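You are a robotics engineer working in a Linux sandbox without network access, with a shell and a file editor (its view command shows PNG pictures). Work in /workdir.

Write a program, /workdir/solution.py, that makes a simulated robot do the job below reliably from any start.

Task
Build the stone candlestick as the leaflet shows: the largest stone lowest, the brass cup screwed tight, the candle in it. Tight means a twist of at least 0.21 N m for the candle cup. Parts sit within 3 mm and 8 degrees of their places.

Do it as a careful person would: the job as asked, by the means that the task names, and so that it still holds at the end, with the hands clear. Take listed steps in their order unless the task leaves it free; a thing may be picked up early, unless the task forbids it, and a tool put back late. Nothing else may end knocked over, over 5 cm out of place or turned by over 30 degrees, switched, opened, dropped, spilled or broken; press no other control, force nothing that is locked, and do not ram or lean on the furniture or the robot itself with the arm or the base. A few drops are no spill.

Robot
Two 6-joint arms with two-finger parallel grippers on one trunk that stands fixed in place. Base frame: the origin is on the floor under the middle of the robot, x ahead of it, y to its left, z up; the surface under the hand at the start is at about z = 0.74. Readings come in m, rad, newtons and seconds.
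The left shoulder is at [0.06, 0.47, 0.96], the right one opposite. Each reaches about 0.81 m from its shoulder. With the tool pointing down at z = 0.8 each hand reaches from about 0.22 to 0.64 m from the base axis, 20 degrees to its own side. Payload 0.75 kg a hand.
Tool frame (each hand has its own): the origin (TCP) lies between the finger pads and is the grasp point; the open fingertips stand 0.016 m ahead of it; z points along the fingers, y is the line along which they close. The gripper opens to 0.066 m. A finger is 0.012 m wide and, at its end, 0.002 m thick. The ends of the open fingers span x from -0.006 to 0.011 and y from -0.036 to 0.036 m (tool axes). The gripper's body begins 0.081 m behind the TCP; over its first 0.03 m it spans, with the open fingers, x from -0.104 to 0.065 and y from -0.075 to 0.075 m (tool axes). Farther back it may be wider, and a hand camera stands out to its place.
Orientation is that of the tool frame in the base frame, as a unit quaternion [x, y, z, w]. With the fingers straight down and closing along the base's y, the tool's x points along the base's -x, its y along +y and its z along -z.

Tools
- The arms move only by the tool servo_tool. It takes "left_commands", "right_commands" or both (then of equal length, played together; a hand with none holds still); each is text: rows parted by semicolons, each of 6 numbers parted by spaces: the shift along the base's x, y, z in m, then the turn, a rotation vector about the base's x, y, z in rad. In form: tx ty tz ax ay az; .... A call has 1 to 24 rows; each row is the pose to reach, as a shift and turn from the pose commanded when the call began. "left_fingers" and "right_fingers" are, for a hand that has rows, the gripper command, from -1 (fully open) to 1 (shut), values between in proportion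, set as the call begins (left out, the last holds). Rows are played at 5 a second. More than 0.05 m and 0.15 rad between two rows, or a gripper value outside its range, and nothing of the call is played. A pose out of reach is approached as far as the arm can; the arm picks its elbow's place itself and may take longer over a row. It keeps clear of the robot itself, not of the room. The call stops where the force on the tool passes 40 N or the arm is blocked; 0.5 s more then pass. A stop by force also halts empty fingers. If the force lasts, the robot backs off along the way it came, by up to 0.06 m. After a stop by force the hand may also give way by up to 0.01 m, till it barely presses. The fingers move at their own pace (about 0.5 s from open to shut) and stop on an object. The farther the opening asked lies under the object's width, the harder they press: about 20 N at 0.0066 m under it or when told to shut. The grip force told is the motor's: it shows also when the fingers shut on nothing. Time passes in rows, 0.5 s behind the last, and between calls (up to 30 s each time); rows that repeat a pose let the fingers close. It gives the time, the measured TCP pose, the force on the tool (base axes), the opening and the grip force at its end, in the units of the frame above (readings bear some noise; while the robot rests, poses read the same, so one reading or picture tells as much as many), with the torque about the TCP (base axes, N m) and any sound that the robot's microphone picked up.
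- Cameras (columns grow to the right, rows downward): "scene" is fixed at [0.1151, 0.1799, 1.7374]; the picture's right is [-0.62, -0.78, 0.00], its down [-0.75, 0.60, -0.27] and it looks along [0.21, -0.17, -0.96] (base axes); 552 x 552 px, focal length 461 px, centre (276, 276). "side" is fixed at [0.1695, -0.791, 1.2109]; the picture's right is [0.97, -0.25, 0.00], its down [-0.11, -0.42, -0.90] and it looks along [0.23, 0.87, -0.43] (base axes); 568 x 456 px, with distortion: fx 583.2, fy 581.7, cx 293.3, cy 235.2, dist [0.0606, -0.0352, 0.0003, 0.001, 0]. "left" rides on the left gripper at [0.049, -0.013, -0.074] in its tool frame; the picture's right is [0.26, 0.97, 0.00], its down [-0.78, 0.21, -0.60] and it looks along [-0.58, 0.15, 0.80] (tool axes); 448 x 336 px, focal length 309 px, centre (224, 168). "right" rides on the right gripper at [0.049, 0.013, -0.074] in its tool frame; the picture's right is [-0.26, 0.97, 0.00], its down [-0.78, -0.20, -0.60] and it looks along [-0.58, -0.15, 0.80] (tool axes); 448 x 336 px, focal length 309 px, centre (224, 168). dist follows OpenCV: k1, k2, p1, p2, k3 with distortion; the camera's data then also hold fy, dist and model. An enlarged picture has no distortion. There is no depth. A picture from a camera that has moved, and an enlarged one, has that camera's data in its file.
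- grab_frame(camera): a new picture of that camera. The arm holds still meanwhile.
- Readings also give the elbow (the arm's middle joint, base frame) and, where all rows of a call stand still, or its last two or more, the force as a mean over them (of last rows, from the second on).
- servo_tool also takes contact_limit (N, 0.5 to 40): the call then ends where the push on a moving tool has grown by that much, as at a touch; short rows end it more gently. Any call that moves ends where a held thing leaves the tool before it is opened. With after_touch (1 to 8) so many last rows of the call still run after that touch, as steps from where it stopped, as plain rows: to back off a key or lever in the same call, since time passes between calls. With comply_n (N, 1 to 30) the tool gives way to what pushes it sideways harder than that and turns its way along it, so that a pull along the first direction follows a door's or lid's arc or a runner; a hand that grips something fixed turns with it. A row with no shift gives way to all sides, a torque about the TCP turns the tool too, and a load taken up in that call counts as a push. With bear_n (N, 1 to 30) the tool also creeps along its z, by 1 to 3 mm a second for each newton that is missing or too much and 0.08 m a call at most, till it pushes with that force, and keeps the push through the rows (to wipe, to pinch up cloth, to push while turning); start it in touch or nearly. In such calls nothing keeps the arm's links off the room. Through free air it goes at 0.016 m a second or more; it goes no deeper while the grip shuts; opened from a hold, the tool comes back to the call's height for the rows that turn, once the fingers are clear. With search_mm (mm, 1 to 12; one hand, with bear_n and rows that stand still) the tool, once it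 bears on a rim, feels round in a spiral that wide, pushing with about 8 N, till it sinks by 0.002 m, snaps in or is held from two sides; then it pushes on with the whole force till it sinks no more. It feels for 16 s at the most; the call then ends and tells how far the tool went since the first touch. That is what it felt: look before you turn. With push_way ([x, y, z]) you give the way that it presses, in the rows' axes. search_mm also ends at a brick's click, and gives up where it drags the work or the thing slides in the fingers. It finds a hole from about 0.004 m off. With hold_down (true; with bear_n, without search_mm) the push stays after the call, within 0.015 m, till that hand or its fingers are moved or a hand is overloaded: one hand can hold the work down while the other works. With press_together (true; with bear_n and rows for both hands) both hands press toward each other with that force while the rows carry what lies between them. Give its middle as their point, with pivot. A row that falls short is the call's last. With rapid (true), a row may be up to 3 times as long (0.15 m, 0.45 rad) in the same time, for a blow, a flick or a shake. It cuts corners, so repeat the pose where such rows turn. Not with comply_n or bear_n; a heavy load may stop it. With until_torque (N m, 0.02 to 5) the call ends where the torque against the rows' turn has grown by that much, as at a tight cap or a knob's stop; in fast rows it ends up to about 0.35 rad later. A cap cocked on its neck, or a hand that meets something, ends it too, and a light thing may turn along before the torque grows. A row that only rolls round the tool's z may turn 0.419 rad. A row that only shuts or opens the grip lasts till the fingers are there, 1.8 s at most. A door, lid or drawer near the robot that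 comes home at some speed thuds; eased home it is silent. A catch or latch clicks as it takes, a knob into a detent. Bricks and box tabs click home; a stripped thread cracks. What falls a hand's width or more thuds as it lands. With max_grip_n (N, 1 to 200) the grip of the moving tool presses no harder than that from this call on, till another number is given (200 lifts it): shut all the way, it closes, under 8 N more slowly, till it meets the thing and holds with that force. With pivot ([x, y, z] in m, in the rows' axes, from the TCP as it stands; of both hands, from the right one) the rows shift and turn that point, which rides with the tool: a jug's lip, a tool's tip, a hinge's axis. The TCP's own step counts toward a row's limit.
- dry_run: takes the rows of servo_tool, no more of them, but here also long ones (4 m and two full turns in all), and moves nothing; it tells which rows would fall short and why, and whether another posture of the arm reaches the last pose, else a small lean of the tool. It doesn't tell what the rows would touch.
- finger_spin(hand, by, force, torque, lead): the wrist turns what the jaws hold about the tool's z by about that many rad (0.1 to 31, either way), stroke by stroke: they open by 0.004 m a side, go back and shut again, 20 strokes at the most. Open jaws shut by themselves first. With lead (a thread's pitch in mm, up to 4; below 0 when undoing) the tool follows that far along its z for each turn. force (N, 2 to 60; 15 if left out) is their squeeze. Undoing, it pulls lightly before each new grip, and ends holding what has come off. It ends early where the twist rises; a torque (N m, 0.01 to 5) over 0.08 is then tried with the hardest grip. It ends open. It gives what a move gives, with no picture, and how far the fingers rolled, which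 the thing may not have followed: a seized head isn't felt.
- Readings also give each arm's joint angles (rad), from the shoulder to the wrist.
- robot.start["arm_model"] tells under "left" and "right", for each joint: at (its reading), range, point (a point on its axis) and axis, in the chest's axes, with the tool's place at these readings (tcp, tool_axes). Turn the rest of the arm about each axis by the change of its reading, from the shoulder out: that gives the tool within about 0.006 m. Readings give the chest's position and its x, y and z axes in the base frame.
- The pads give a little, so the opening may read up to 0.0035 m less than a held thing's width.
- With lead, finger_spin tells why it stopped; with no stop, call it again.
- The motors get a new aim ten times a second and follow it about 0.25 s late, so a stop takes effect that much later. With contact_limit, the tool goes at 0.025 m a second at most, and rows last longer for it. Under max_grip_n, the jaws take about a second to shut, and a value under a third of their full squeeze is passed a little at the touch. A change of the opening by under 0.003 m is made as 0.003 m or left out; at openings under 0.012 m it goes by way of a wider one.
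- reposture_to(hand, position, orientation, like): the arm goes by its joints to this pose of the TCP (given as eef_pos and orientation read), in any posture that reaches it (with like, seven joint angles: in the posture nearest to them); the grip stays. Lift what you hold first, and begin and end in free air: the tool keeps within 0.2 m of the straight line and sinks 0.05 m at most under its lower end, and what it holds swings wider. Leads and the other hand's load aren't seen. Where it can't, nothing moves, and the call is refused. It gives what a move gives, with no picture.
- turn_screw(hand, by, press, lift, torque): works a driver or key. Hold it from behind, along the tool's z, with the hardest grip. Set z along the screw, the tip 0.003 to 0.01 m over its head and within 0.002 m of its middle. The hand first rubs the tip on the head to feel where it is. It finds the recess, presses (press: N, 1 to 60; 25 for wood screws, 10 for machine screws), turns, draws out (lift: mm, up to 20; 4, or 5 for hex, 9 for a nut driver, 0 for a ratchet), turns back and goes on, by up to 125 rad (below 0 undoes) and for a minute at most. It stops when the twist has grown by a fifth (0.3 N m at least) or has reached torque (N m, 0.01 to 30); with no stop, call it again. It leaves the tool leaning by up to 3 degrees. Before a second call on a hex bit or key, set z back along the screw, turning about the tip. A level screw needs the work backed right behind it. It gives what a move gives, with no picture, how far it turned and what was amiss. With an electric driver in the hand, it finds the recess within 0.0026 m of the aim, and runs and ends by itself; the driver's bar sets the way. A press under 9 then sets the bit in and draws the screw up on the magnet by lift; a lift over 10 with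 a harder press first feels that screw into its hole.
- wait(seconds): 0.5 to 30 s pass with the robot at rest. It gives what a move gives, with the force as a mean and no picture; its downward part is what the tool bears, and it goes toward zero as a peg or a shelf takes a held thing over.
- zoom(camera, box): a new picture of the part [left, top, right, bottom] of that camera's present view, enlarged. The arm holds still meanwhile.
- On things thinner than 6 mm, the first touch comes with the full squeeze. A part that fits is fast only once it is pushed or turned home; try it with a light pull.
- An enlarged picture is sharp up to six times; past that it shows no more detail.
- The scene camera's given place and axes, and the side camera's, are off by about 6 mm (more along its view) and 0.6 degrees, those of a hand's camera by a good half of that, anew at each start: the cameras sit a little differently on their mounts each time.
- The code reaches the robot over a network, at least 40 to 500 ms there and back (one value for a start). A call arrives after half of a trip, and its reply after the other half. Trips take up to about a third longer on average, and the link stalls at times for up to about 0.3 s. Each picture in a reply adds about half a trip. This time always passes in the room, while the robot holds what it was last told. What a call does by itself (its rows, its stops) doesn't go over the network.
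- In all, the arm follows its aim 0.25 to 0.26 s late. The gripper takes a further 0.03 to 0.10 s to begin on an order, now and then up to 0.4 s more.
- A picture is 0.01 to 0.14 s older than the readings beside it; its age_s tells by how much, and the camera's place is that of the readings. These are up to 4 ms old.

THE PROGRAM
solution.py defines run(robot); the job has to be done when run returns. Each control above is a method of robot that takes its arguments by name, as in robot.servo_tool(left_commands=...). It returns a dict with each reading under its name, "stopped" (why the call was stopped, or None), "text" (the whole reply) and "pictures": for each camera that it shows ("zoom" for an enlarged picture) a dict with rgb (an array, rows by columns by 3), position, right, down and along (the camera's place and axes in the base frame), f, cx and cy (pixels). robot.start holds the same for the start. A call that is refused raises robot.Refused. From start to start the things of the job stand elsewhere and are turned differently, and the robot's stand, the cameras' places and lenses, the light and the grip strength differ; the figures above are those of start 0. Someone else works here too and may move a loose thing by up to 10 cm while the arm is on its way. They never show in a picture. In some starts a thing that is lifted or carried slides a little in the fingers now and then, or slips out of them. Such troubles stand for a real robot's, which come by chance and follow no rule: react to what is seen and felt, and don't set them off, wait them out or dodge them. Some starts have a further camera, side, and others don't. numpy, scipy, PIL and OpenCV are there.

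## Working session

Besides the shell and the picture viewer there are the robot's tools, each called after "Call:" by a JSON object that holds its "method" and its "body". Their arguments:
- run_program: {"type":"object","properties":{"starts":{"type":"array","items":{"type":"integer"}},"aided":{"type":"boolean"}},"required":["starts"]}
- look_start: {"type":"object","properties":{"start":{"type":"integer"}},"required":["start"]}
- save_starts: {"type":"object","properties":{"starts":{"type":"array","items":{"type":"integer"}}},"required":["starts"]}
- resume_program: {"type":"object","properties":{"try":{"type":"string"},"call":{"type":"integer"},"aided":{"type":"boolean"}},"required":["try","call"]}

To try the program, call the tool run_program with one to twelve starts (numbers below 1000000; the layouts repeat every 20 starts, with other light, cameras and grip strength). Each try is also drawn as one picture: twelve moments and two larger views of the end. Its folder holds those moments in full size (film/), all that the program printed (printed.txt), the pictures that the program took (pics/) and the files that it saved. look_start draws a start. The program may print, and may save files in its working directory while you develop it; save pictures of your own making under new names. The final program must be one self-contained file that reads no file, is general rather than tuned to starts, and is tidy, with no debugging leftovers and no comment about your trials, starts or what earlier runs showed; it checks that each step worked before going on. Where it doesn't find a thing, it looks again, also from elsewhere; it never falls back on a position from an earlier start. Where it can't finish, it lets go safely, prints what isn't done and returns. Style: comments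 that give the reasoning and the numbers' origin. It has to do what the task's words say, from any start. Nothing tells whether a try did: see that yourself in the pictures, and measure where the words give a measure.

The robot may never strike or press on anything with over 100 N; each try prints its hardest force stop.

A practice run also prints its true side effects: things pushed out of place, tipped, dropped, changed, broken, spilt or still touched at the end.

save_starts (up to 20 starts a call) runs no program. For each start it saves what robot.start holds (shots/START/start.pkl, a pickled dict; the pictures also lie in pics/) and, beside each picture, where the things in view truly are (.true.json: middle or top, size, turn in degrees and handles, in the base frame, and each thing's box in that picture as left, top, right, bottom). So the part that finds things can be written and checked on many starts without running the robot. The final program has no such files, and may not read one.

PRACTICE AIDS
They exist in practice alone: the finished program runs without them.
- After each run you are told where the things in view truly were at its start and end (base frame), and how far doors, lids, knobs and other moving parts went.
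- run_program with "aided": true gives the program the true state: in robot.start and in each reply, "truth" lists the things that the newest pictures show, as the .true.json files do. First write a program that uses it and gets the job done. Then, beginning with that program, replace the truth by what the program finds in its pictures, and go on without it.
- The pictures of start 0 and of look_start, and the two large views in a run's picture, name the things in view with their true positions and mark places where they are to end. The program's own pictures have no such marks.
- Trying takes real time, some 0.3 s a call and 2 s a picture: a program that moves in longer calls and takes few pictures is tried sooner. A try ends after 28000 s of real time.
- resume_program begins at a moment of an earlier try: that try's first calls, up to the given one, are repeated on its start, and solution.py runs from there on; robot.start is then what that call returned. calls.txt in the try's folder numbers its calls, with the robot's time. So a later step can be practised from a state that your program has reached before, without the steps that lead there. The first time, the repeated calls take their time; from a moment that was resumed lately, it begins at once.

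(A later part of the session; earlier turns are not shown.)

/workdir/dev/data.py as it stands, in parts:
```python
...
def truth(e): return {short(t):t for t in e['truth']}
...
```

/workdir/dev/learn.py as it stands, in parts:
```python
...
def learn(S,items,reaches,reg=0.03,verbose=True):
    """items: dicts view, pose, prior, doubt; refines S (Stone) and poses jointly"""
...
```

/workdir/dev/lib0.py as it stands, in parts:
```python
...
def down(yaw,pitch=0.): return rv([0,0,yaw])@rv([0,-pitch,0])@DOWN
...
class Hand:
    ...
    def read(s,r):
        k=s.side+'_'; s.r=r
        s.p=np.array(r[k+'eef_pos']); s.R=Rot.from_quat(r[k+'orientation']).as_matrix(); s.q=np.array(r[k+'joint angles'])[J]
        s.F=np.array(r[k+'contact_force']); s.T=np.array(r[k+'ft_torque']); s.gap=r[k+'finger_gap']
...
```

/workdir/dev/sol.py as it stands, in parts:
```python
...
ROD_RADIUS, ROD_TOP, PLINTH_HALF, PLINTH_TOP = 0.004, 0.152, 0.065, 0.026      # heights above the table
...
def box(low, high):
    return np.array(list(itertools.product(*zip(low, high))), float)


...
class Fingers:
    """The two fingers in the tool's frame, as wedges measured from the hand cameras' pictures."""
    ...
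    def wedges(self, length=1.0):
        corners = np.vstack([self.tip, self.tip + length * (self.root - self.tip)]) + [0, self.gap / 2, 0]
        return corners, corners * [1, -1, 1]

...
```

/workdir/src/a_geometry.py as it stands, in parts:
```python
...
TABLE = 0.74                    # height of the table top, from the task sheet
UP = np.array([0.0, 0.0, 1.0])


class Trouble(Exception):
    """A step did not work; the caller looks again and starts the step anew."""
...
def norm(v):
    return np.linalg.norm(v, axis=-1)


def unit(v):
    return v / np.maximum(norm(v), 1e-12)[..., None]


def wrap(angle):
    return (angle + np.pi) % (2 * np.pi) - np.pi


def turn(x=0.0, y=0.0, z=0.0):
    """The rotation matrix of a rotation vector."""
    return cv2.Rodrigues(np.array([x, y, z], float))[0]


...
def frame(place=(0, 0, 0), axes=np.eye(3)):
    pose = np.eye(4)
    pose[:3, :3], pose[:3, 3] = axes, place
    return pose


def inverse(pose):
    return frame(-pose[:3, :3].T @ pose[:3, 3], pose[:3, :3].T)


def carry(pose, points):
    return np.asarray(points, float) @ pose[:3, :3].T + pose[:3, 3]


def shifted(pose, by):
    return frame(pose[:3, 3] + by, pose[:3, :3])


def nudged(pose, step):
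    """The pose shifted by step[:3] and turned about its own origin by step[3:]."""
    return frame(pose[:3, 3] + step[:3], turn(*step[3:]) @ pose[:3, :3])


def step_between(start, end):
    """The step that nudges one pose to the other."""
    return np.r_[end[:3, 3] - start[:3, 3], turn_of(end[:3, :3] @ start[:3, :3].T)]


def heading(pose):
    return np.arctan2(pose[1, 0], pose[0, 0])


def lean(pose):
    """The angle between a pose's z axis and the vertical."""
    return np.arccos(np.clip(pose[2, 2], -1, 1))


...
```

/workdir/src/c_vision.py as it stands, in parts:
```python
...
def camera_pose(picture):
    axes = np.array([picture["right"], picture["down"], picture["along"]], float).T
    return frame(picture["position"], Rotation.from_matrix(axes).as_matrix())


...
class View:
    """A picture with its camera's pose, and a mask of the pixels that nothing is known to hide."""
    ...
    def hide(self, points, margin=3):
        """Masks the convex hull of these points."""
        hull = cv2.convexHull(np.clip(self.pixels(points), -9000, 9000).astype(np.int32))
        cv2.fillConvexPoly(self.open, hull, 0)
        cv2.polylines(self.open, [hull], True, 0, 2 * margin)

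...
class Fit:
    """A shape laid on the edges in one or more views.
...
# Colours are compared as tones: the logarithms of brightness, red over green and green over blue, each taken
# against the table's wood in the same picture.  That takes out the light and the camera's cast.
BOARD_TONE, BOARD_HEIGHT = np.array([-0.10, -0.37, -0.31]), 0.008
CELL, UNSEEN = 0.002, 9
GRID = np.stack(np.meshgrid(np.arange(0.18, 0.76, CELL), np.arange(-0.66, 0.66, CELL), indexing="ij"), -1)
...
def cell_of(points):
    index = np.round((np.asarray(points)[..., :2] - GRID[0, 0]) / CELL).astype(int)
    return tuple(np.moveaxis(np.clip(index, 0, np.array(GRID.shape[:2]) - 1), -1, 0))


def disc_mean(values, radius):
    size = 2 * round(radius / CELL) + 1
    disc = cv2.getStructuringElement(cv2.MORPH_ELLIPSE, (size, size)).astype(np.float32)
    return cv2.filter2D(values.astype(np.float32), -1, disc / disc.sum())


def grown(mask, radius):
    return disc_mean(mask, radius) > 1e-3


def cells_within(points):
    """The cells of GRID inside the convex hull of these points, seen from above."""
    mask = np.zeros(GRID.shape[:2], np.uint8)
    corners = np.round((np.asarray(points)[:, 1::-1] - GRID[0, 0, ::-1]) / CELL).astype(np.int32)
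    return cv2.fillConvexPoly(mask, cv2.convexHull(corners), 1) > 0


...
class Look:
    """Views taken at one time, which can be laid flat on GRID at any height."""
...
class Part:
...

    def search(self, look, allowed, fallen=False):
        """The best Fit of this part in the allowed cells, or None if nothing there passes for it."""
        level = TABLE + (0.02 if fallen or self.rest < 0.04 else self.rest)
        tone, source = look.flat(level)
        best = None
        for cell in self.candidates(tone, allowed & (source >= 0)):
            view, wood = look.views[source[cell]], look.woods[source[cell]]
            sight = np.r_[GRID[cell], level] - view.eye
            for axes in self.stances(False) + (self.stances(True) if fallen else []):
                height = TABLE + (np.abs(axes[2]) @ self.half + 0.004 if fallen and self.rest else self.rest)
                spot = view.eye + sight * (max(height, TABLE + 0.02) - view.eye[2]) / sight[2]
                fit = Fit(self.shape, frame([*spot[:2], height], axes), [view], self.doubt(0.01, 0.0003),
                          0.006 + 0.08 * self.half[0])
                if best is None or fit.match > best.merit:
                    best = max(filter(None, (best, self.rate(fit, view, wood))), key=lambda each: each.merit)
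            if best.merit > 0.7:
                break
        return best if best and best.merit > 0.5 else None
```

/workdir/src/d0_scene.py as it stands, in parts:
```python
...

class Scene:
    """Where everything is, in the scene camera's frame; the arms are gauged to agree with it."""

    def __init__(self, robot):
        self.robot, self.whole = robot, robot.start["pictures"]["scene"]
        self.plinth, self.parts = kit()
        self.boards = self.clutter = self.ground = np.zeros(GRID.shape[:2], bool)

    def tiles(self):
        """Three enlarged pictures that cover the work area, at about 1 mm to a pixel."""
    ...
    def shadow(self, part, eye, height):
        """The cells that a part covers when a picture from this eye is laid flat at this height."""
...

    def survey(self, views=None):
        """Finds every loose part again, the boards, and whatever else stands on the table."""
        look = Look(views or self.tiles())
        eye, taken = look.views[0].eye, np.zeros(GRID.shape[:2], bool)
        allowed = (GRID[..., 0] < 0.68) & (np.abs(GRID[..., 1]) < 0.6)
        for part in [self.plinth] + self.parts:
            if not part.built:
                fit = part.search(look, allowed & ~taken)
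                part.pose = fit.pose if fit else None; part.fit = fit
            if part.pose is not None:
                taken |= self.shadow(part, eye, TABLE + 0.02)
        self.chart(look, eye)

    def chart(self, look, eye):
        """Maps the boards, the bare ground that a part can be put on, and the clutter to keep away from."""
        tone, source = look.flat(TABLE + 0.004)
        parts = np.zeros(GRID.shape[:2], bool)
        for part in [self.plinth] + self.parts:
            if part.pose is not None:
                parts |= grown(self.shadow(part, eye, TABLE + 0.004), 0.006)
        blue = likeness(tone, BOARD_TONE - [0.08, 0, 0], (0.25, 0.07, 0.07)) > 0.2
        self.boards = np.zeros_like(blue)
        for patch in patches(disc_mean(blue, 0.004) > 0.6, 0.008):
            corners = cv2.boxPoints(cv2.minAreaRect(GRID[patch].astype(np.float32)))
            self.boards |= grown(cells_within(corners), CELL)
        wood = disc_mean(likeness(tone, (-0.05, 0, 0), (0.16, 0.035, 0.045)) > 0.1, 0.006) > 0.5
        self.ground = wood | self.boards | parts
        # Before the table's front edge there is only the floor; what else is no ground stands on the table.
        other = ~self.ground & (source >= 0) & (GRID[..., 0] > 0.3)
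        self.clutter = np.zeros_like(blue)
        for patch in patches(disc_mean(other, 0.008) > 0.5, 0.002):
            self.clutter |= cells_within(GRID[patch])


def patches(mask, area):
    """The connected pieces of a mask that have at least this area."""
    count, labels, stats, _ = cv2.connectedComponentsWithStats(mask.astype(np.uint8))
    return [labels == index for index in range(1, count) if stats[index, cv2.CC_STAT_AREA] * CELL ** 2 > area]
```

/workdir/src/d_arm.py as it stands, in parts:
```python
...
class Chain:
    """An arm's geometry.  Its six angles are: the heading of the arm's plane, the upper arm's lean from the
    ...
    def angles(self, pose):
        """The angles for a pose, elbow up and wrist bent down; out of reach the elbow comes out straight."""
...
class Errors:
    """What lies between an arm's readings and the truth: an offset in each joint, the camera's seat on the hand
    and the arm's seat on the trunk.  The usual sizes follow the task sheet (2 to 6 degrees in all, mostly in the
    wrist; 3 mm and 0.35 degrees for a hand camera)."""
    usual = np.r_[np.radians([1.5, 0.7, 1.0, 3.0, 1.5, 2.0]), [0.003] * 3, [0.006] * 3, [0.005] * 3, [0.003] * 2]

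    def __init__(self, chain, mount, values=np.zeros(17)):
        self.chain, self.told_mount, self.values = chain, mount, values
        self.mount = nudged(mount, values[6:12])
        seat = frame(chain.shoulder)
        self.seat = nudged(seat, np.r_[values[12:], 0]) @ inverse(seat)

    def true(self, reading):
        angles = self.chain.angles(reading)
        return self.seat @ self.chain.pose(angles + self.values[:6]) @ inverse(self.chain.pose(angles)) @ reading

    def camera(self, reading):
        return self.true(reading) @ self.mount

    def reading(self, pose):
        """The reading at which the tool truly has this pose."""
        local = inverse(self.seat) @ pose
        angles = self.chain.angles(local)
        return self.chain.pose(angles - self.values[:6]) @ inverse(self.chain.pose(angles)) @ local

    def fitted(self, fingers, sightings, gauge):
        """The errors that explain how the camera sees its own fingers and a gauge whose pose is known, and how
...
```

```bash
cd /workdir
python3 - <<'E'
p='src/c_vision.py'; s=open(p).read()
s=s.replace("self.doubt(0.01, 0.0003),","self.doubt(0.01, 0.004),")
open(p,'w').write(s)
p='src/d0_scene.py'; s=open(p).read()
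s=s.replace('''part.pose = fit.pose if fit else None; part.fit = fit''','''part.pose = self.grounded(part, fit.pose, eye) if fit else None''')
s=s.replace('''    def survey(self''','''    def grounded(self, part, pose, eye):
        """From a metre away a part's distance and tilt are less sure than the table's height."""
        if lean(pose) < 0.5:
            height, axes = TABLE + part.rest, turn(z=heading(pose))
        else:
            height, axes = TABLE + 0.004 - (part.skin @ pose[2, :3]).min(), pose[:3, :3]
        return frame(eye + (pose[:3, 3] - eye) * (height - eye[2]) / (pose[2, 3] - eye[2]), axes)

    def survey(self''')
s=s.replace('''        self.clutter = np.zeros_like(blue)
        for patch in patches(disc_mean(other, 0.008) > 0.5, 0.002):
            self.clutter |= cells_within(GRID[patch])
''','''        self.clutter = [BASE_PLATE]
        for patch in patches(disc_mean(other, 0.008) > 0.5, 0.001):
            patch = cells_within(GRID[patch])
            rim = GRID[::4, ::4][(patch & grown(~patch, 0.008))[::4, ::4]]
            # In the middle it is the leaflet, 0.27 m high and leaning back; at the sides lie low cloths.
            top, back = (0.27, 0.3) if np.abs(GRID[patch][:, 1]).min() < 0.25 else (0.07, 0.0)
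            self.clutter += [np.c_[rim + [back * z, 0], np.full(len(rim), TABLE + z)] for z in np.arange(0, top, 0.02)]

    def floor(self, points):
        return TABLE + BOARD_HEIGHT * self.boards[cell_of(points)]

    def obstacles(self, *without):
        return np.vstack(self.clutter + [carry(part.pose, part.skin) for part in [self.plinth] + self.parts
                                         if part.pose is not None and part not in without])
''')
s=s.replace("self.boards = self.clutter = self.ground = np.zeros(GRID.shape[:2], bool)","self.boards = self.ground = np.zeros(GRID.shape[:2], bool)\n        self.clutter = [BASE_PLATE]")
s=s.replace('''class Scene:''','''# The front edge of the plate that the arms stand on.
BASE_PLATE = np.array([(0.18, y, z) for y in np.arange(-0.65, 0.65, 0.02) for z in (0.79, 0.82, 0.85)])


class Scene:''').replace("the table\n\n#","the table\n#")
open(p,'w').write(s)
p='src/d_arm.py'; s=open(p).read()
s=s.replace("[0.005] * 3, [0.003] * 2]","0.02, 0.02, 0.005,\n                  [0.003] * 2]")
s+='''

WIDE_OPEN = 0.066
# The hand as boxes in the tool's frame (low corner, high corner), with y counted outward from the middle: the
# palm, the camera, the motor behind, and the wrist.  From the task sheet and from pictures of the hand.
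HAND = np.array([[(-0.025, 0, -0.17), (0.020, 0.075, -0.081)], [(0.020, 0, -0.125), (0.072, 0.036, -0.070)],
                 [(-0.105, 0, -0.18), (-0.055, 0.040, -0.105)], [(-0.055, 0, -0.24), (0.035, 0.045, -0.125)]])
# A finger in slices from its tip back, with y counted outward from its pad.
FINGER = np.array([[(-0.003, 0, 0.011), (0.0095, 0.004, 0.016)], [(-0.006, 0, 0.004), (0.011, 0.007, 0.011)],
                   [(-0.009, 0.001, -0.006), (0.013, 0.012, 0.004)], [(-0.014, 0.002, -0.018), (0.016, 0.017, -0.006)],
                   [(-0.018, 0.003, -0.03), (0.018, 0.022, -0.018)], [(-0.022, 0.004, -0.081), (0.022, 0.042, -0.03)]])


class Arm:
    """One arm.  Poses are true ones in the scene's frame, unless they are called readings."""

    def __init__(self, robot, side, scene):
        self.robot, self.side, self.scene, self.outward = robot, side, scene, 1 if side == "left" else -1
        self.chain = Chain(robot.start["arm_model"][side], np.array(robot.start["chest position"]))
        self.note(robot.start)
        self.errors = Errors(self.chain, inverse(self.reading) @ camera_pose(robot.start["pictures"][side]))
        self.held = self.grip = None        # the part in the fingers, and its pose in the tool's frame

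    def note(self, reply):
        axes = Rotation.from_quat(reply[self.side + "_orientation"]).as_matrix()
        self.reading, self.gap = frame(reply[self.side + "_eef_pos"], axes), reply[self.side + "_finger_gap"]
        return reply

    @property
    def pose(self):
        return self.errors.true(self.reading)

    # ---- what the arm can do

    def strain(self, pose):
        """0 for an easy posture, rising to 1 where a joint is at its limit or the elbow all but straight."""
        _, leaning, bend, roll, pitch, spin = self.chain.angles(self.errors.reading(pose))
        return max(0, 1 - min((bend - 0.3) / 0.4, (2.8 - bend) / 0.3, (1.4 - leaning) / 0.1, (2.4 - abs(roll)) / 0.6,
                              (pitch - 0.25) / 0.3, (2.17 - pitch) / 0.15, (2.98 - abs(spin)) / 0.4))

    def in_reach(self, pose):
        """The pose, drawn level toward the shoulder as far as it takes to leave the elbow a little bent."""
        wrist = self.errors.reading(pose) @ [0, 0, -self.chain.hand, 1]
        out = wrist[:3] - self.chain.shoulder
        most = np.sqrt(max((0.975 * (self.chain.upper + self.chain.fore)) ** 2 - out[2] ** 2, 0.01))
        return shifted(pose, np.r_[unit(out[:2]) * min(most - norm(out[:2]), 0), 0])

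    def room(self, pose, gap, obstacles, load=None):
        """The least distance from the fingers, the rest of the hand, the forearm and a load (points in the
        tool's frame) to the obstacles and the ground."""
        boxes = np.vstack([HAND + [[-0.003] * 3, [0.003] * 3], FINGER + [0, gap / 2, 0]])
        local = carry(inverse(pose), obstacles)
        local = local[norm(local - [0, 0, -0.09]) < 0.2]
        folded = np.c_[local[:, 0], np.abs(local[:, 1]), local[:, 2]]
        gaps = [norm(np.maximum(np.maximum(boxes[:, :1] - folded, folded - boxes[:, 1:]), 0)).min(initial=1)]
        corners = boxes[:, box((0, 0, 0), (1, 1, 1)).astype(int), np.arange(3)].reshape(-1, 3)
        corners = np.vstack([corners, corners * [1, -1, 1]])
        if load is not None:
            gaps.append(norm(np.maximum(np.maximum(load.min(0) - local, local - load.max(0)), 0)).min(initial=1))
            corners = np.vstack([corners, load])
        corners = carry(pose, corners)
        gaps.append((corners[:, 2] - self.scene.floor(corners)).min())
        wrist, tall = carry(pose, [0, 0, -self.chain.hand]), obstacles[obstacles[:, 2] > 0.84]
        for back in (0.05, 0.1, 0.15):          # the forearm, 0.04 m in radius, rises from the wrist to the elbow
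            gaps.append(norm(tall - wrist - back * unit(self.chain.shoulder - wrist)).min(initial=1) - 0.04)
        return min(gaps)

    # ---- moving

    def servo(self, steps, gap=None, **options):
        options[self.side + "_commands"] = ";".join(" ".join(f"{value:.5f}" for value in row) for row in steps)
        if gap is not None:
            options[self.side + "_fingers"] = float(np.clip(1 - 2 * gap / WIDE_OPEN, -1, 1))
        return self.note(self.robot.servo_tool(**options))

    def fingers(self, gap, **options):
        return self.servo(np.zeros((4, 6)), gap, **options)

    def follow(self, readings):
        """Plays a list of readings as rows.  They count from where the arm is, so its lag is carried along."""
        for first in range(0, len(readings), 22):
            origin = readings[first - 1] if first else self.reading
            reply = self.servo([step_between(origin, reading) for reading in readings[first:first + 22]])
            if reply["stopped"] and "force" in reply["stopped"]:
                raise Trouble(f"the {self.side} hand met something on its way")

    def straight(self, start, end, stride):
        step = step_between(start, end)
        count = int(max(norm(step[:3]) / stride, norm(step[3:]) / (4 * stride))) + 1
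        return [self.errors.reading(nudged(start, step * share)) for share in eased(count)]

    def swing(self, start, end, stride):
        """Between two poses by the joints, so that the wrist never winds past its stop."""
        a, b = (self.chain.angles(self.errors.reading(pose)) for pose in (start, end))
        poses = [self.chain.pose(a + share * (b - a)) for share in np.linspace(0, 1, 13)]
        steps = np.array([step_between(*pair) for pair in zip(poses, poses[1:])])
        count = int(12 * max(norm(steps[:, :3]).max() / stride, norm(steps[:, 3:]).max() / (4 * stride))) + 1
        return [self.chain.pose(a + share * (b - a)) for share in eased(count)]

    def steer(self, target, within=0.002, tries=4, stride=0.015):
        """Goes straight to a pose.  The soft joints leave the tool short of it, so the rest is asked for again."""
        for _ in range(tries):
            self.follow(self.straight(self.pose, target, stride))
            miss = step_between(self.pose, target)
            if norm(miss[:3]) < within and norm(miss[3:]) < 8 * within:
                return True
        return False

    def travel(self, target, within=0.004):
        """Up, across at the lowest height that clears everything by 25 mm, and down."""
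        start, obstacles = self.pose, self.scene.obstacles(self.held)
        load = None if self.held is None else carry(self.grip, self.held.skin)
        stride = 0.03 if self.held is None else 0.02
        for height in np.arange(0.8, 1.13, 0.03):
            ends = [self.in_reach(shifted(pose, UP * max(height - pose[2, 3], 0))) for pose in (start, target)]
            way = [self.errors.true(reading) for reading in self.swing(*ends, 0.03)]
            if all(self.room(pose, self.gap, obstacles, load) > 0.025 for pose in ends[:1] + way):
                break
        if ends[0][2, 3] > start[2, 3] + 0.002:
            self.steer(ends[0], 0.008, stride=stride)
        self.follow(self.swing(self.pose, ends[1], stride))
        if not self.steer(target, within, stride=stride) and norm(self.pose[:3, 3] - target[:3, 3]) > 0.02:
            raise Trouble(f"the {self.side} hand did not get where it was sent")

    def park(self):
        """Out to the side, where the arm hides nothing from the scene camera."""
        target = frame((0.25, 0.62 * self.outward, 1.03), turn(z=0.7 * self.outward) @ DOWN)
        if norm(self.pose[:3, 3] - target[:3, 3]) > 0.03:
            self.travel(target, 0.02)

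    # ---- seeing

    def look(self, points=None):
        """A picture from the hand's camera, enlarged round these points if any, with the fingers masked."""
        picture = self.robot.start["pictures"][self.side]
        size, area = np.array(np.shape(picture["rgb"])[1::-1]), None
        if points is not None:
            pixels = View(picture, self.errors.camera(self.reading)).pixels(points)
            half = size / 2 * np.clip(((np.ptp(pixels, axis=0) + 24) / size).max(), 0.25, 1)
            middle = np.clip((pixels.min(0) + pixels.max(0)) / 2, half, size - half)
            area = [*map(float, middle - half), *map(float, middle + half)] if half[0] < 0.45 * size[0] else None
        if area:
            picture = self.robot.zoom(camera=self.side, box=area)["pictures"]["zoom"]
        else:
            picture = self.robot.grab_frame(camera=self.side)["pictures"][self.side]
        # The camera's place comes with more digits than the tool's, and from the picture's own moment.
        self.reading = camera_pose(picture) @ inverse(self.errors.told_mount)
        view = View(picture, self.errors.camera(self.reading))
        view.reading, view.tool = self.reading, self.pose
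        for wedge in Fingers(self.gap).wedges(1.7):
            view.hide(carry(view.tool, wedge), round(view.focal / 80))
        return view


def eased(count):
    """Shares of a move for its rows: count at full speed, with a slower one at each end."""
    speeds = np.r_[0.45, np.ones(count - 1), 0.55] if count > 1 else np.ones(1)
    return np.cumsum(speeds) / speeds.sum()
'''
open(p,'w').write(s)
p='src/a_geometry.py'; s=open(p).read()
s=s.replace("UP = np.array([0.0, 0.0, 1.0])\n","UP = np.array([0.0, 0.0, 1.0])\nDOWN = np.diag([-1.0, 1.0, -1.0])       # the tool's axes with the fingers down and the camera toward the robot\n")
open(p,'w').write(s)
E
cat > src/e_gauge.py <<'E'


# ------------------------------------------------------------------------------------------------- gauging an arm

def viewpoints(arm, aim):
    """Six tool poses from which the camera sees a point, as unlike one another as the arm's reach allows."""
    obstacles, random = arm.scene.obstacles(), np.random.default_rng(0)
    bearing = np.arctan2(*(aim - arm.chain.shoulder)[1::-1])
    poses, postures = [], []
    for _ in range(500):
        axes = turn(*random.uniform(-0.45, 0.45, 2)) @ turn(z=bearing + random.uniform(-1.5, 1.5)) @ DOWN
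        pose = frame(aim - axes @ carry(arm.errors.mount, UP * random.uniform(0.24, 0.34)), axes)
        # Hand and camera stay 5 cm over the rod's tip, in case the plinth is moved meanwhile.
        if pose[2, 3] > TABLE + ROD_TOP + 0.06 and arm.strain(pose) < 0.8:
            poses.append(pose)
            postures.append(arm.chain.angles(pose) * [2, 2, 1, 1.5, 1.5, 0.7])
    postures, chosen = np.array(postures), []
    apart = np.full(len(poses), 9.0) - norm(postures - postures.mean(0)) if poses else np.zeros(0)
    while len(chosen) < 6 and apart.max(initial=0) > 0:
        index = apart.argmax()
        if arm.room(poses[index], WIDE_OPEN, obstacles) > 0.03:
            chosen.append(index)
            apart = np.minimum(apart, norm(postures - postures[index]))
        apart[index] = 0
    return [poses[index] for index in sorted(chosen, key=lambda index: postures[index][5])]


def sight_plinth(plinth, view):
    """The plinth as one picture shows it, when the camera's own pose may be degrees off."""
    found = plinth.search(Look([view]), norm(GRID - plinth.pose[:2, 3]) < 0.08, loose=True)
    if found is None:
        return None
    quarter = round(wrap(heading(plinth.pose) - heading(found.pose)) / (np.pi / 2))
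    return Fit(plinth.shape, found.pose @ frame(axes=turn(z=quarter * np.pi / 2)), [view], [0.02] * 3 + [0.1] * 3, 0.002)


def gauge(arm):
    """Finds the arm's errors from pictures of the plinth, which has to stand still through all of them."""
    scene, plinth = arm.scene, arm.scene.plinth
    before, sightings, views = plinth.pose, [], []
    for pose in viewpoints(arm, plinth.pose[:3, 3] + UP * 0.05):
        arm.travel(pose, 0.02)
        view = arm.look()
        views.append(View(dict(rgb=view.rgb, f=view.focal, cx=view.centre[0], cy=view.centre[1]), arm.errors.mount))
        fit = sight_plinth(plinth, view)
        if fit and fit.match > 0.6:
            sightings.append((view.reading, view.pose, fit))
    arm.park()
    scene.survey(plinth)
    if plinth.pose is None or norm(plinth.pose[:3, 3] - before[:3, 3]) > 0.003:
        raise Trouble("the plinth was moved while the arm was gauged")
    fingers = Fit(Fingers(arm.gap), np.eye(4), views, [0.004] * 3 + [0.008] * 3, 0.008)
    while len(sightings) >= 4 and fingers.match > 0.6:
        errors, misses = arm.errors.fitted(fingers, sightings, before)
        if misses.max() < 5:        # in standard deviations; a good sighting has 1 to 3
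            arm.errors = errors
            return misses
        sightings.pop(misses.argmax())
    raise Trouble(f"the {arm.side} camera's pictures of the plinth do not agree")
E
python3 - <<'E'
p='/workdir/src/c_vision.py'; s=open(p).read()
s=s.replace('''    def search(self, look, allowed, fallen=False):
        """The best Fit of this part in the allowed cells, or None if nothing there passes for it."""
''','''    def search(self, look, allowed, fallen=False, loose=False):
        """The best Fit of this part in the allowed cells, or None if nothing there passes for it.  fallen also
        tries it lying or upside down; loose is for a camera whose pose is not yet gauged."""
        doubt = [0.02] * 3 + [0.06, 0.06, 0.3] if loose else self.doubt(0.01, 0.004)
''')
s=s.replace('''[view], self.doubt(0.01, 0.004),
                          0.006 + 0.08 * self.half[0])''','''[view], doubt, 0.006 + 0.08 * self.half[0])''')
open(p,'w').write(s)
p='/workdir/src/d0_scene.py'; s=open(p).read()
a=s.index('    def survey('); b=s.index('    def chart(')
s=s[:a]+'''    def survey(self, only=None):
        """Finds the loose parts again, the boards, and whatever else stands on the table; or only one part."""
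        look = Look(self.tiles())
        eye, taken = look.views[0].eye, np.zeros(GRID.shape[:2], bool)
        allowed = (GRID[..., 0] < 0.68) & (np.abs(GRID[..., 1]) < 0.6)
        for part in [only] if only else [self.plinth] + self.parts:
            if not part.built:
                fit = part.search(look, allowed & ~taken)
                part.pose = self.grounded(part, fit.pose, eye) if fit else None
            if part.pose is not None:
                taken |= self.shadow(part, eye, TABLE + 0.02)
        if not only:
            self.chart(look, eye)

'''+s[b:]
open(p,'w').write(s)
E
cat > dev/hook.py <<'E'
# ---- dev hooks
import pickle, time, traceback
np.set_printoptions(precision=2, suppress=True, linewidth=200)
DEV = []
class Spy:
    def __init__(s, robot): s.r = robot; s.start = robot.start; s.Refused = robot.Refused; s.truth = {}; s.n = 0; s.note(robot.start)
    def note(s, r):
        for t in r.get('truth') or []:
            n = t['name']
            k = {86:'grey stone',75:'white stone',66:'red stone',56:'tan stone',46:'black stone'}[round(max(t['size'])*1000)] if n == 'drilled stone' else {'slate plinth':'plinth','wooden collar':'collar','candle cup':'cup'}.get(n, n)
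            s.truth[k] = t
    def __getattr__(s, k):
        def f(**a):
            r = getattr(s.r, k)(**a); s.note(r); s.n += 1; s.last = r
            if r.get('stopped'): print('  [%d stopped: %s]' % (s.n, r['stopped']))
            return r
        return f
def keep(tag, view, **k):
    DEV.append(dict(tag=tag, pic=dict(rgb=view.rgb, f=view.focal, cx=view.centre[0], cy=view.centre[1]), pose=view.pose, open=np.packbits(view.open > 0), tool=getattr(view, 'tool', None), **k))
def mm(v): return (np.asarray(v) * 1000).round(1)
def st(a, b): d = step_between(a, b); return '%s mm %s deg' % (mm(d[:3]), np.degrees(d[3:]).round(1))
E
cat > dev/x1.py <<'E'
def run(robot):
    robot = Spy(robot); scene = Scene(robot); arms = [Arm(robot, s, scene) for s in ('left', 'right')]
    try:
        for a in arms: a.park()
        scene.survey(); t0 = time.time()
        for a in arms:
            for k in range(3):
                try: print(a.side, gauge(a), np.degrees(a.errors.values[:6]), mm(a.errors.values[12:15])); break
                except Trouble as e: print(e); scene.survey()
        print('n', robot.n, time.time() - t0)
        # learning views of the stones, from the directions that the camera has when they are held
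        for part in scene.parts[:5]:
            arm = min(arms, key=lambda a: norm(a.chain.shoulder - part.pose[:3, 3])); ob = scene.obstacles(part); n = 0
            if robot.truth[part.name]['tilt']: continue
            for a in arms:
                if a is not arm: a.park()
            rng = np.random.default_rng(int(part.pose[0, 3] * 1e4)); first = True
            for k in range(60):
                flip = rng.integers(2) * np.pi + rng.normal(0, 0.15) + (rng.random() < 0.2) * np.pi / 2; tilt = [0.5, 0.0, 0.35, -0.2][n % 4] + rng.normal(0, 0.05)
                axes = part.pose[:3, :3] @ turn(z=flip) @ turn(y=-tilt) @ DOWN
                pose = frame(part.pose[:3, 3] - axes @ [0, 0, 0.009] + UP * 0.035 + axes @ [0.02, 0, 0], axes)
                if k % 15 == 14: n += 1
                if arm.strain(pose) > 0.9 or arm.room(pose, 0.066, scene.obstacles()) < 0.012: continue
                arm.travel(pose); v = arm.look(); t = robot.truth[part.name]
                keep('learn', v, part=part.name, truth=t, guess=part.pose, plinth=(scene.plinth.pose, robot.truth['plinth']))
                n += 1
                if n >= 4: break
        arm = min(arms, key=lambda a: norm(a.chain.shoulder - scene.plinth.pose[:3, 3]))
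        for a in arms:
            if a is not arm: a.park()
        tip = scene.plinth.pose[:3, 3] + UP * ROD_TOP; az = np.arctan2(*(tip - arm.chain.shoulder)[1::-1]); axes = turn(z=az) @ turn(y=-0.4) @ DOWN
        arm.travel(frame(tip + UP * 0.03 + axes @ [0.01, 0, 0], axes)); r0 = arm.reading
        for k in range(3): arm.note(robot.wait(seconds=0.5)); print(st(r0, arm.reading))
        keep('rod', arm.look(), guess=scene.plinth.pose); print(st(r0, arm.reading)); keep('rod', arm.look(tip + box([-.01] * 3, [.01] * 3)), guess=scene.plinth.pose); print(st(r0, arm.reading))
    except Exception: traceback.print_exc()
    pickle.dump(DEV, open('dev.pkl', 'wb'))
E
python3 dev/build.py hook x1
```

```text
955 lines
```

Call:
{"method": "run_program", "body": {"starts": [14,15], "aided": true}}

```text
start 14: the program ran to its end; ended at 327 s after 195 calls; force stops 0; side effects: none; picture: runs/009_start14/film.png
truly, at the start (base frame, m): slate plinth middle [0.485, 0.002, 0.816], turned 56.0 degrees; drilled stone middle [0.512, 0.167, 0.76], turned -110.0 degrees; drilled stone middle [0.47, 0.342, 0.759], turned -4.0 degrees; drilled stone middle [0.376, 0.161, 0.758], turned 173.0 degrees; drilled stone middle [0.321, 0.317, 0.757], turned -58.0 degrees; drilled stone middle [0.473, 0.255, 0.757], turned 17.0 degrees; wooden collar middle [0.421, -0.231, 0.761], turned 94.0 degrees; drip dish middle [0.506, -0.231, 0.76], turned 94.0 degrees; candle middle [0.517, -0.315, 0.798], turned 94.0 degrees; candle cup middle [0.442, -0.284, 0.765], turned 80.0 degrees; stone board middle [0.423, 0.254, 0.744], turned -87.0 degrees; fittings board middle [0.469, -0.273, 0.752], turned -86.0 degrees
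truly, at the end (base frame, m): slate plinth middle [0.485, 0.002, 0.816], turned 56.0 degrees; drilled stone middle [0.512, 0.167, 0.76], turned -110.0 degrees; drilled stone middle [0.399, 0.275, 0.759], turned -17.0 degrees; drilled stone middle [0.376, 0.161, 0.758], turned 173.0 degrees; drilled stone middle [0.321, 0.317, 0.757], turned -58.0 degrees; drilled stone middle [0.473, 0.255, 0.757], turned 17.0 degrees; wooden collar middle [0.421, -0.231, 0.761], turned 94.0 degrees; drip dish middle [0.506, -0.231, 0.76], turned 94.0 degrees; candle middle [0.517, -0.315, 0.798], turned 94.0 degrees; candle cup middle [0.442, -0.284, 0.765], turned 80.0 degrees; stone board middle [0.423, 0.254, 0.744], turned -87.0 degrees; fittings board middle [0.469, -0.273, 0.752], turned -86.0 degrees; leaflet middle [0.837, -0.033, 0.873], turned -100.0 degrees
left [3.43 1.5  2.18 2.22 0.85 2.16] [-0.27  0.08  0.05  2.69  1.57  1.98] [ -6.9 -15.5  -3.8]
right [1.65 1.93 1.63 1.86 1.37 1.98] [ 0.12 -0.01  0.07 -0.65  0.6  -0.78] [-6.1 -9.7 -2.2]
n 59 107.63999319076538
[-0.7  0.1 -0.5] mm [ 0.1 -0.   0.4] deg
[-0.7  0.1 -0.9] mm [0.  0.1 0.4] deg
[-0.6  0.2 -1.3] mm [0.  0.1 0.4] deg
[-0.4  0.5 -1.7] mm [0.  0.1 0.4] deg
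[-0.4  0.5 -1.7] mm [0.  0.1 0.4] deg

start 15: the program ran to its end; ended at 214 s after 164 calls; force stops 0; side effects: none; picture: runs/009_start15/film.png
truly, at the start (base frame, m): slate plinth middle [0.474, -0.005, 0.816], turned 97.0 degrees; drilled stone middle [0.517, 0.137, 0.752], turned 116.0 degrees; drilled stone middle [0.392, 0.362, 0.757], turned 145.0 degrees; drilled stone middle [0.316, 0.023, 0.75], turned 0.0 degrees; drilled stone middle [0.292, 0.161, 0.757], turned -81.0 degrees; drilled stone middle [0.394, 0.223, 0.757], turned 11.0 degrees; wooden collar middle [0.317, -0.265, 0.761], turned 91.0 degrees; drip dish middle [0.403, -0.269, 0.76], turned 91.0 degrees; candle middle [0.409, -0.354, 0.798], turned 91.0 degrees; candle cup middle [0.319, -0.355, 0.765], turned 91.0 degrees; stone board middle [0.344, 0.227, 0.744], turned -93.0 degrees; fittings board middle [0.363, -0.31, 0.752], turned -89.0 degrees; leaflet middle [0.724, -0.045, 0.873], turned -81.0 degrees
truly, at the end (base frame, m): slate plinth middle [0.474, -0.005, 0.816], turned 97.0 degrees; drilled stone middle [0.517, 0.137, 0.752], turned 116.0 degrees; drilled stone middle [0.392, 0.362, 0.757], turned 145.0 degrees; drilled stone middle [0.316, 0.023, 0.75], turned 0.0 degrees; drilled stone middle [0.292, 0.161, 0.757], turned -81.0 degrees; drilled stone middle [0.394, 0.223, 0.757], turned 11.0 degrees; wooden collar middle [0.317, -0.265, 0.761], turned 91.0 degrees; drip dish middle [0.403, -0.269, 0.76], turned 91.0 degrees; candle middle [0.409, -0.354, 0.798], turned 91.0 degrees; candle cup middle [0.319, -0.355, 0.765], turned 91.0 degrees; leaflet middle [0.724, -0.045, 0.873], turned -81.0 degrees; stone board middle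 [0.344, 0.227, 0.744], turned -93.0 degrees; fittings board middle [0.363, -0.31, 0.752], turned -89.0 degrees
left [1.84 1.46 2.39 0.98 1.47 1.64] [-0.76  0.13 -0.58  3.06  0.31 -1.37] [ 4.3 -1.8 -7.3]
right [1.63 1.08 2.57 2.91 1.77] [ 0.98  0.34 -0.22 -5.15 -0.02  2.45] [ 1.8  8.6 -3.1]
n 58 98.14890575408936
[ 0.4 -0.5 -0.4] mm [-0.   0.1  0. ] deg
[ 0.4 -0.5 -0.8] mm [-0.   0.1  0. ] deg
[ 0.4 -0.6 -1.2] mm [-0.1  0.1 -0. ] deg
[ 1.1 -1.2 -1.2] mm [-0.2  0.2  0. ] deg
[ 1.1 -1.2 -1.2] mm [-0.2  0.2  0. ] deg
```

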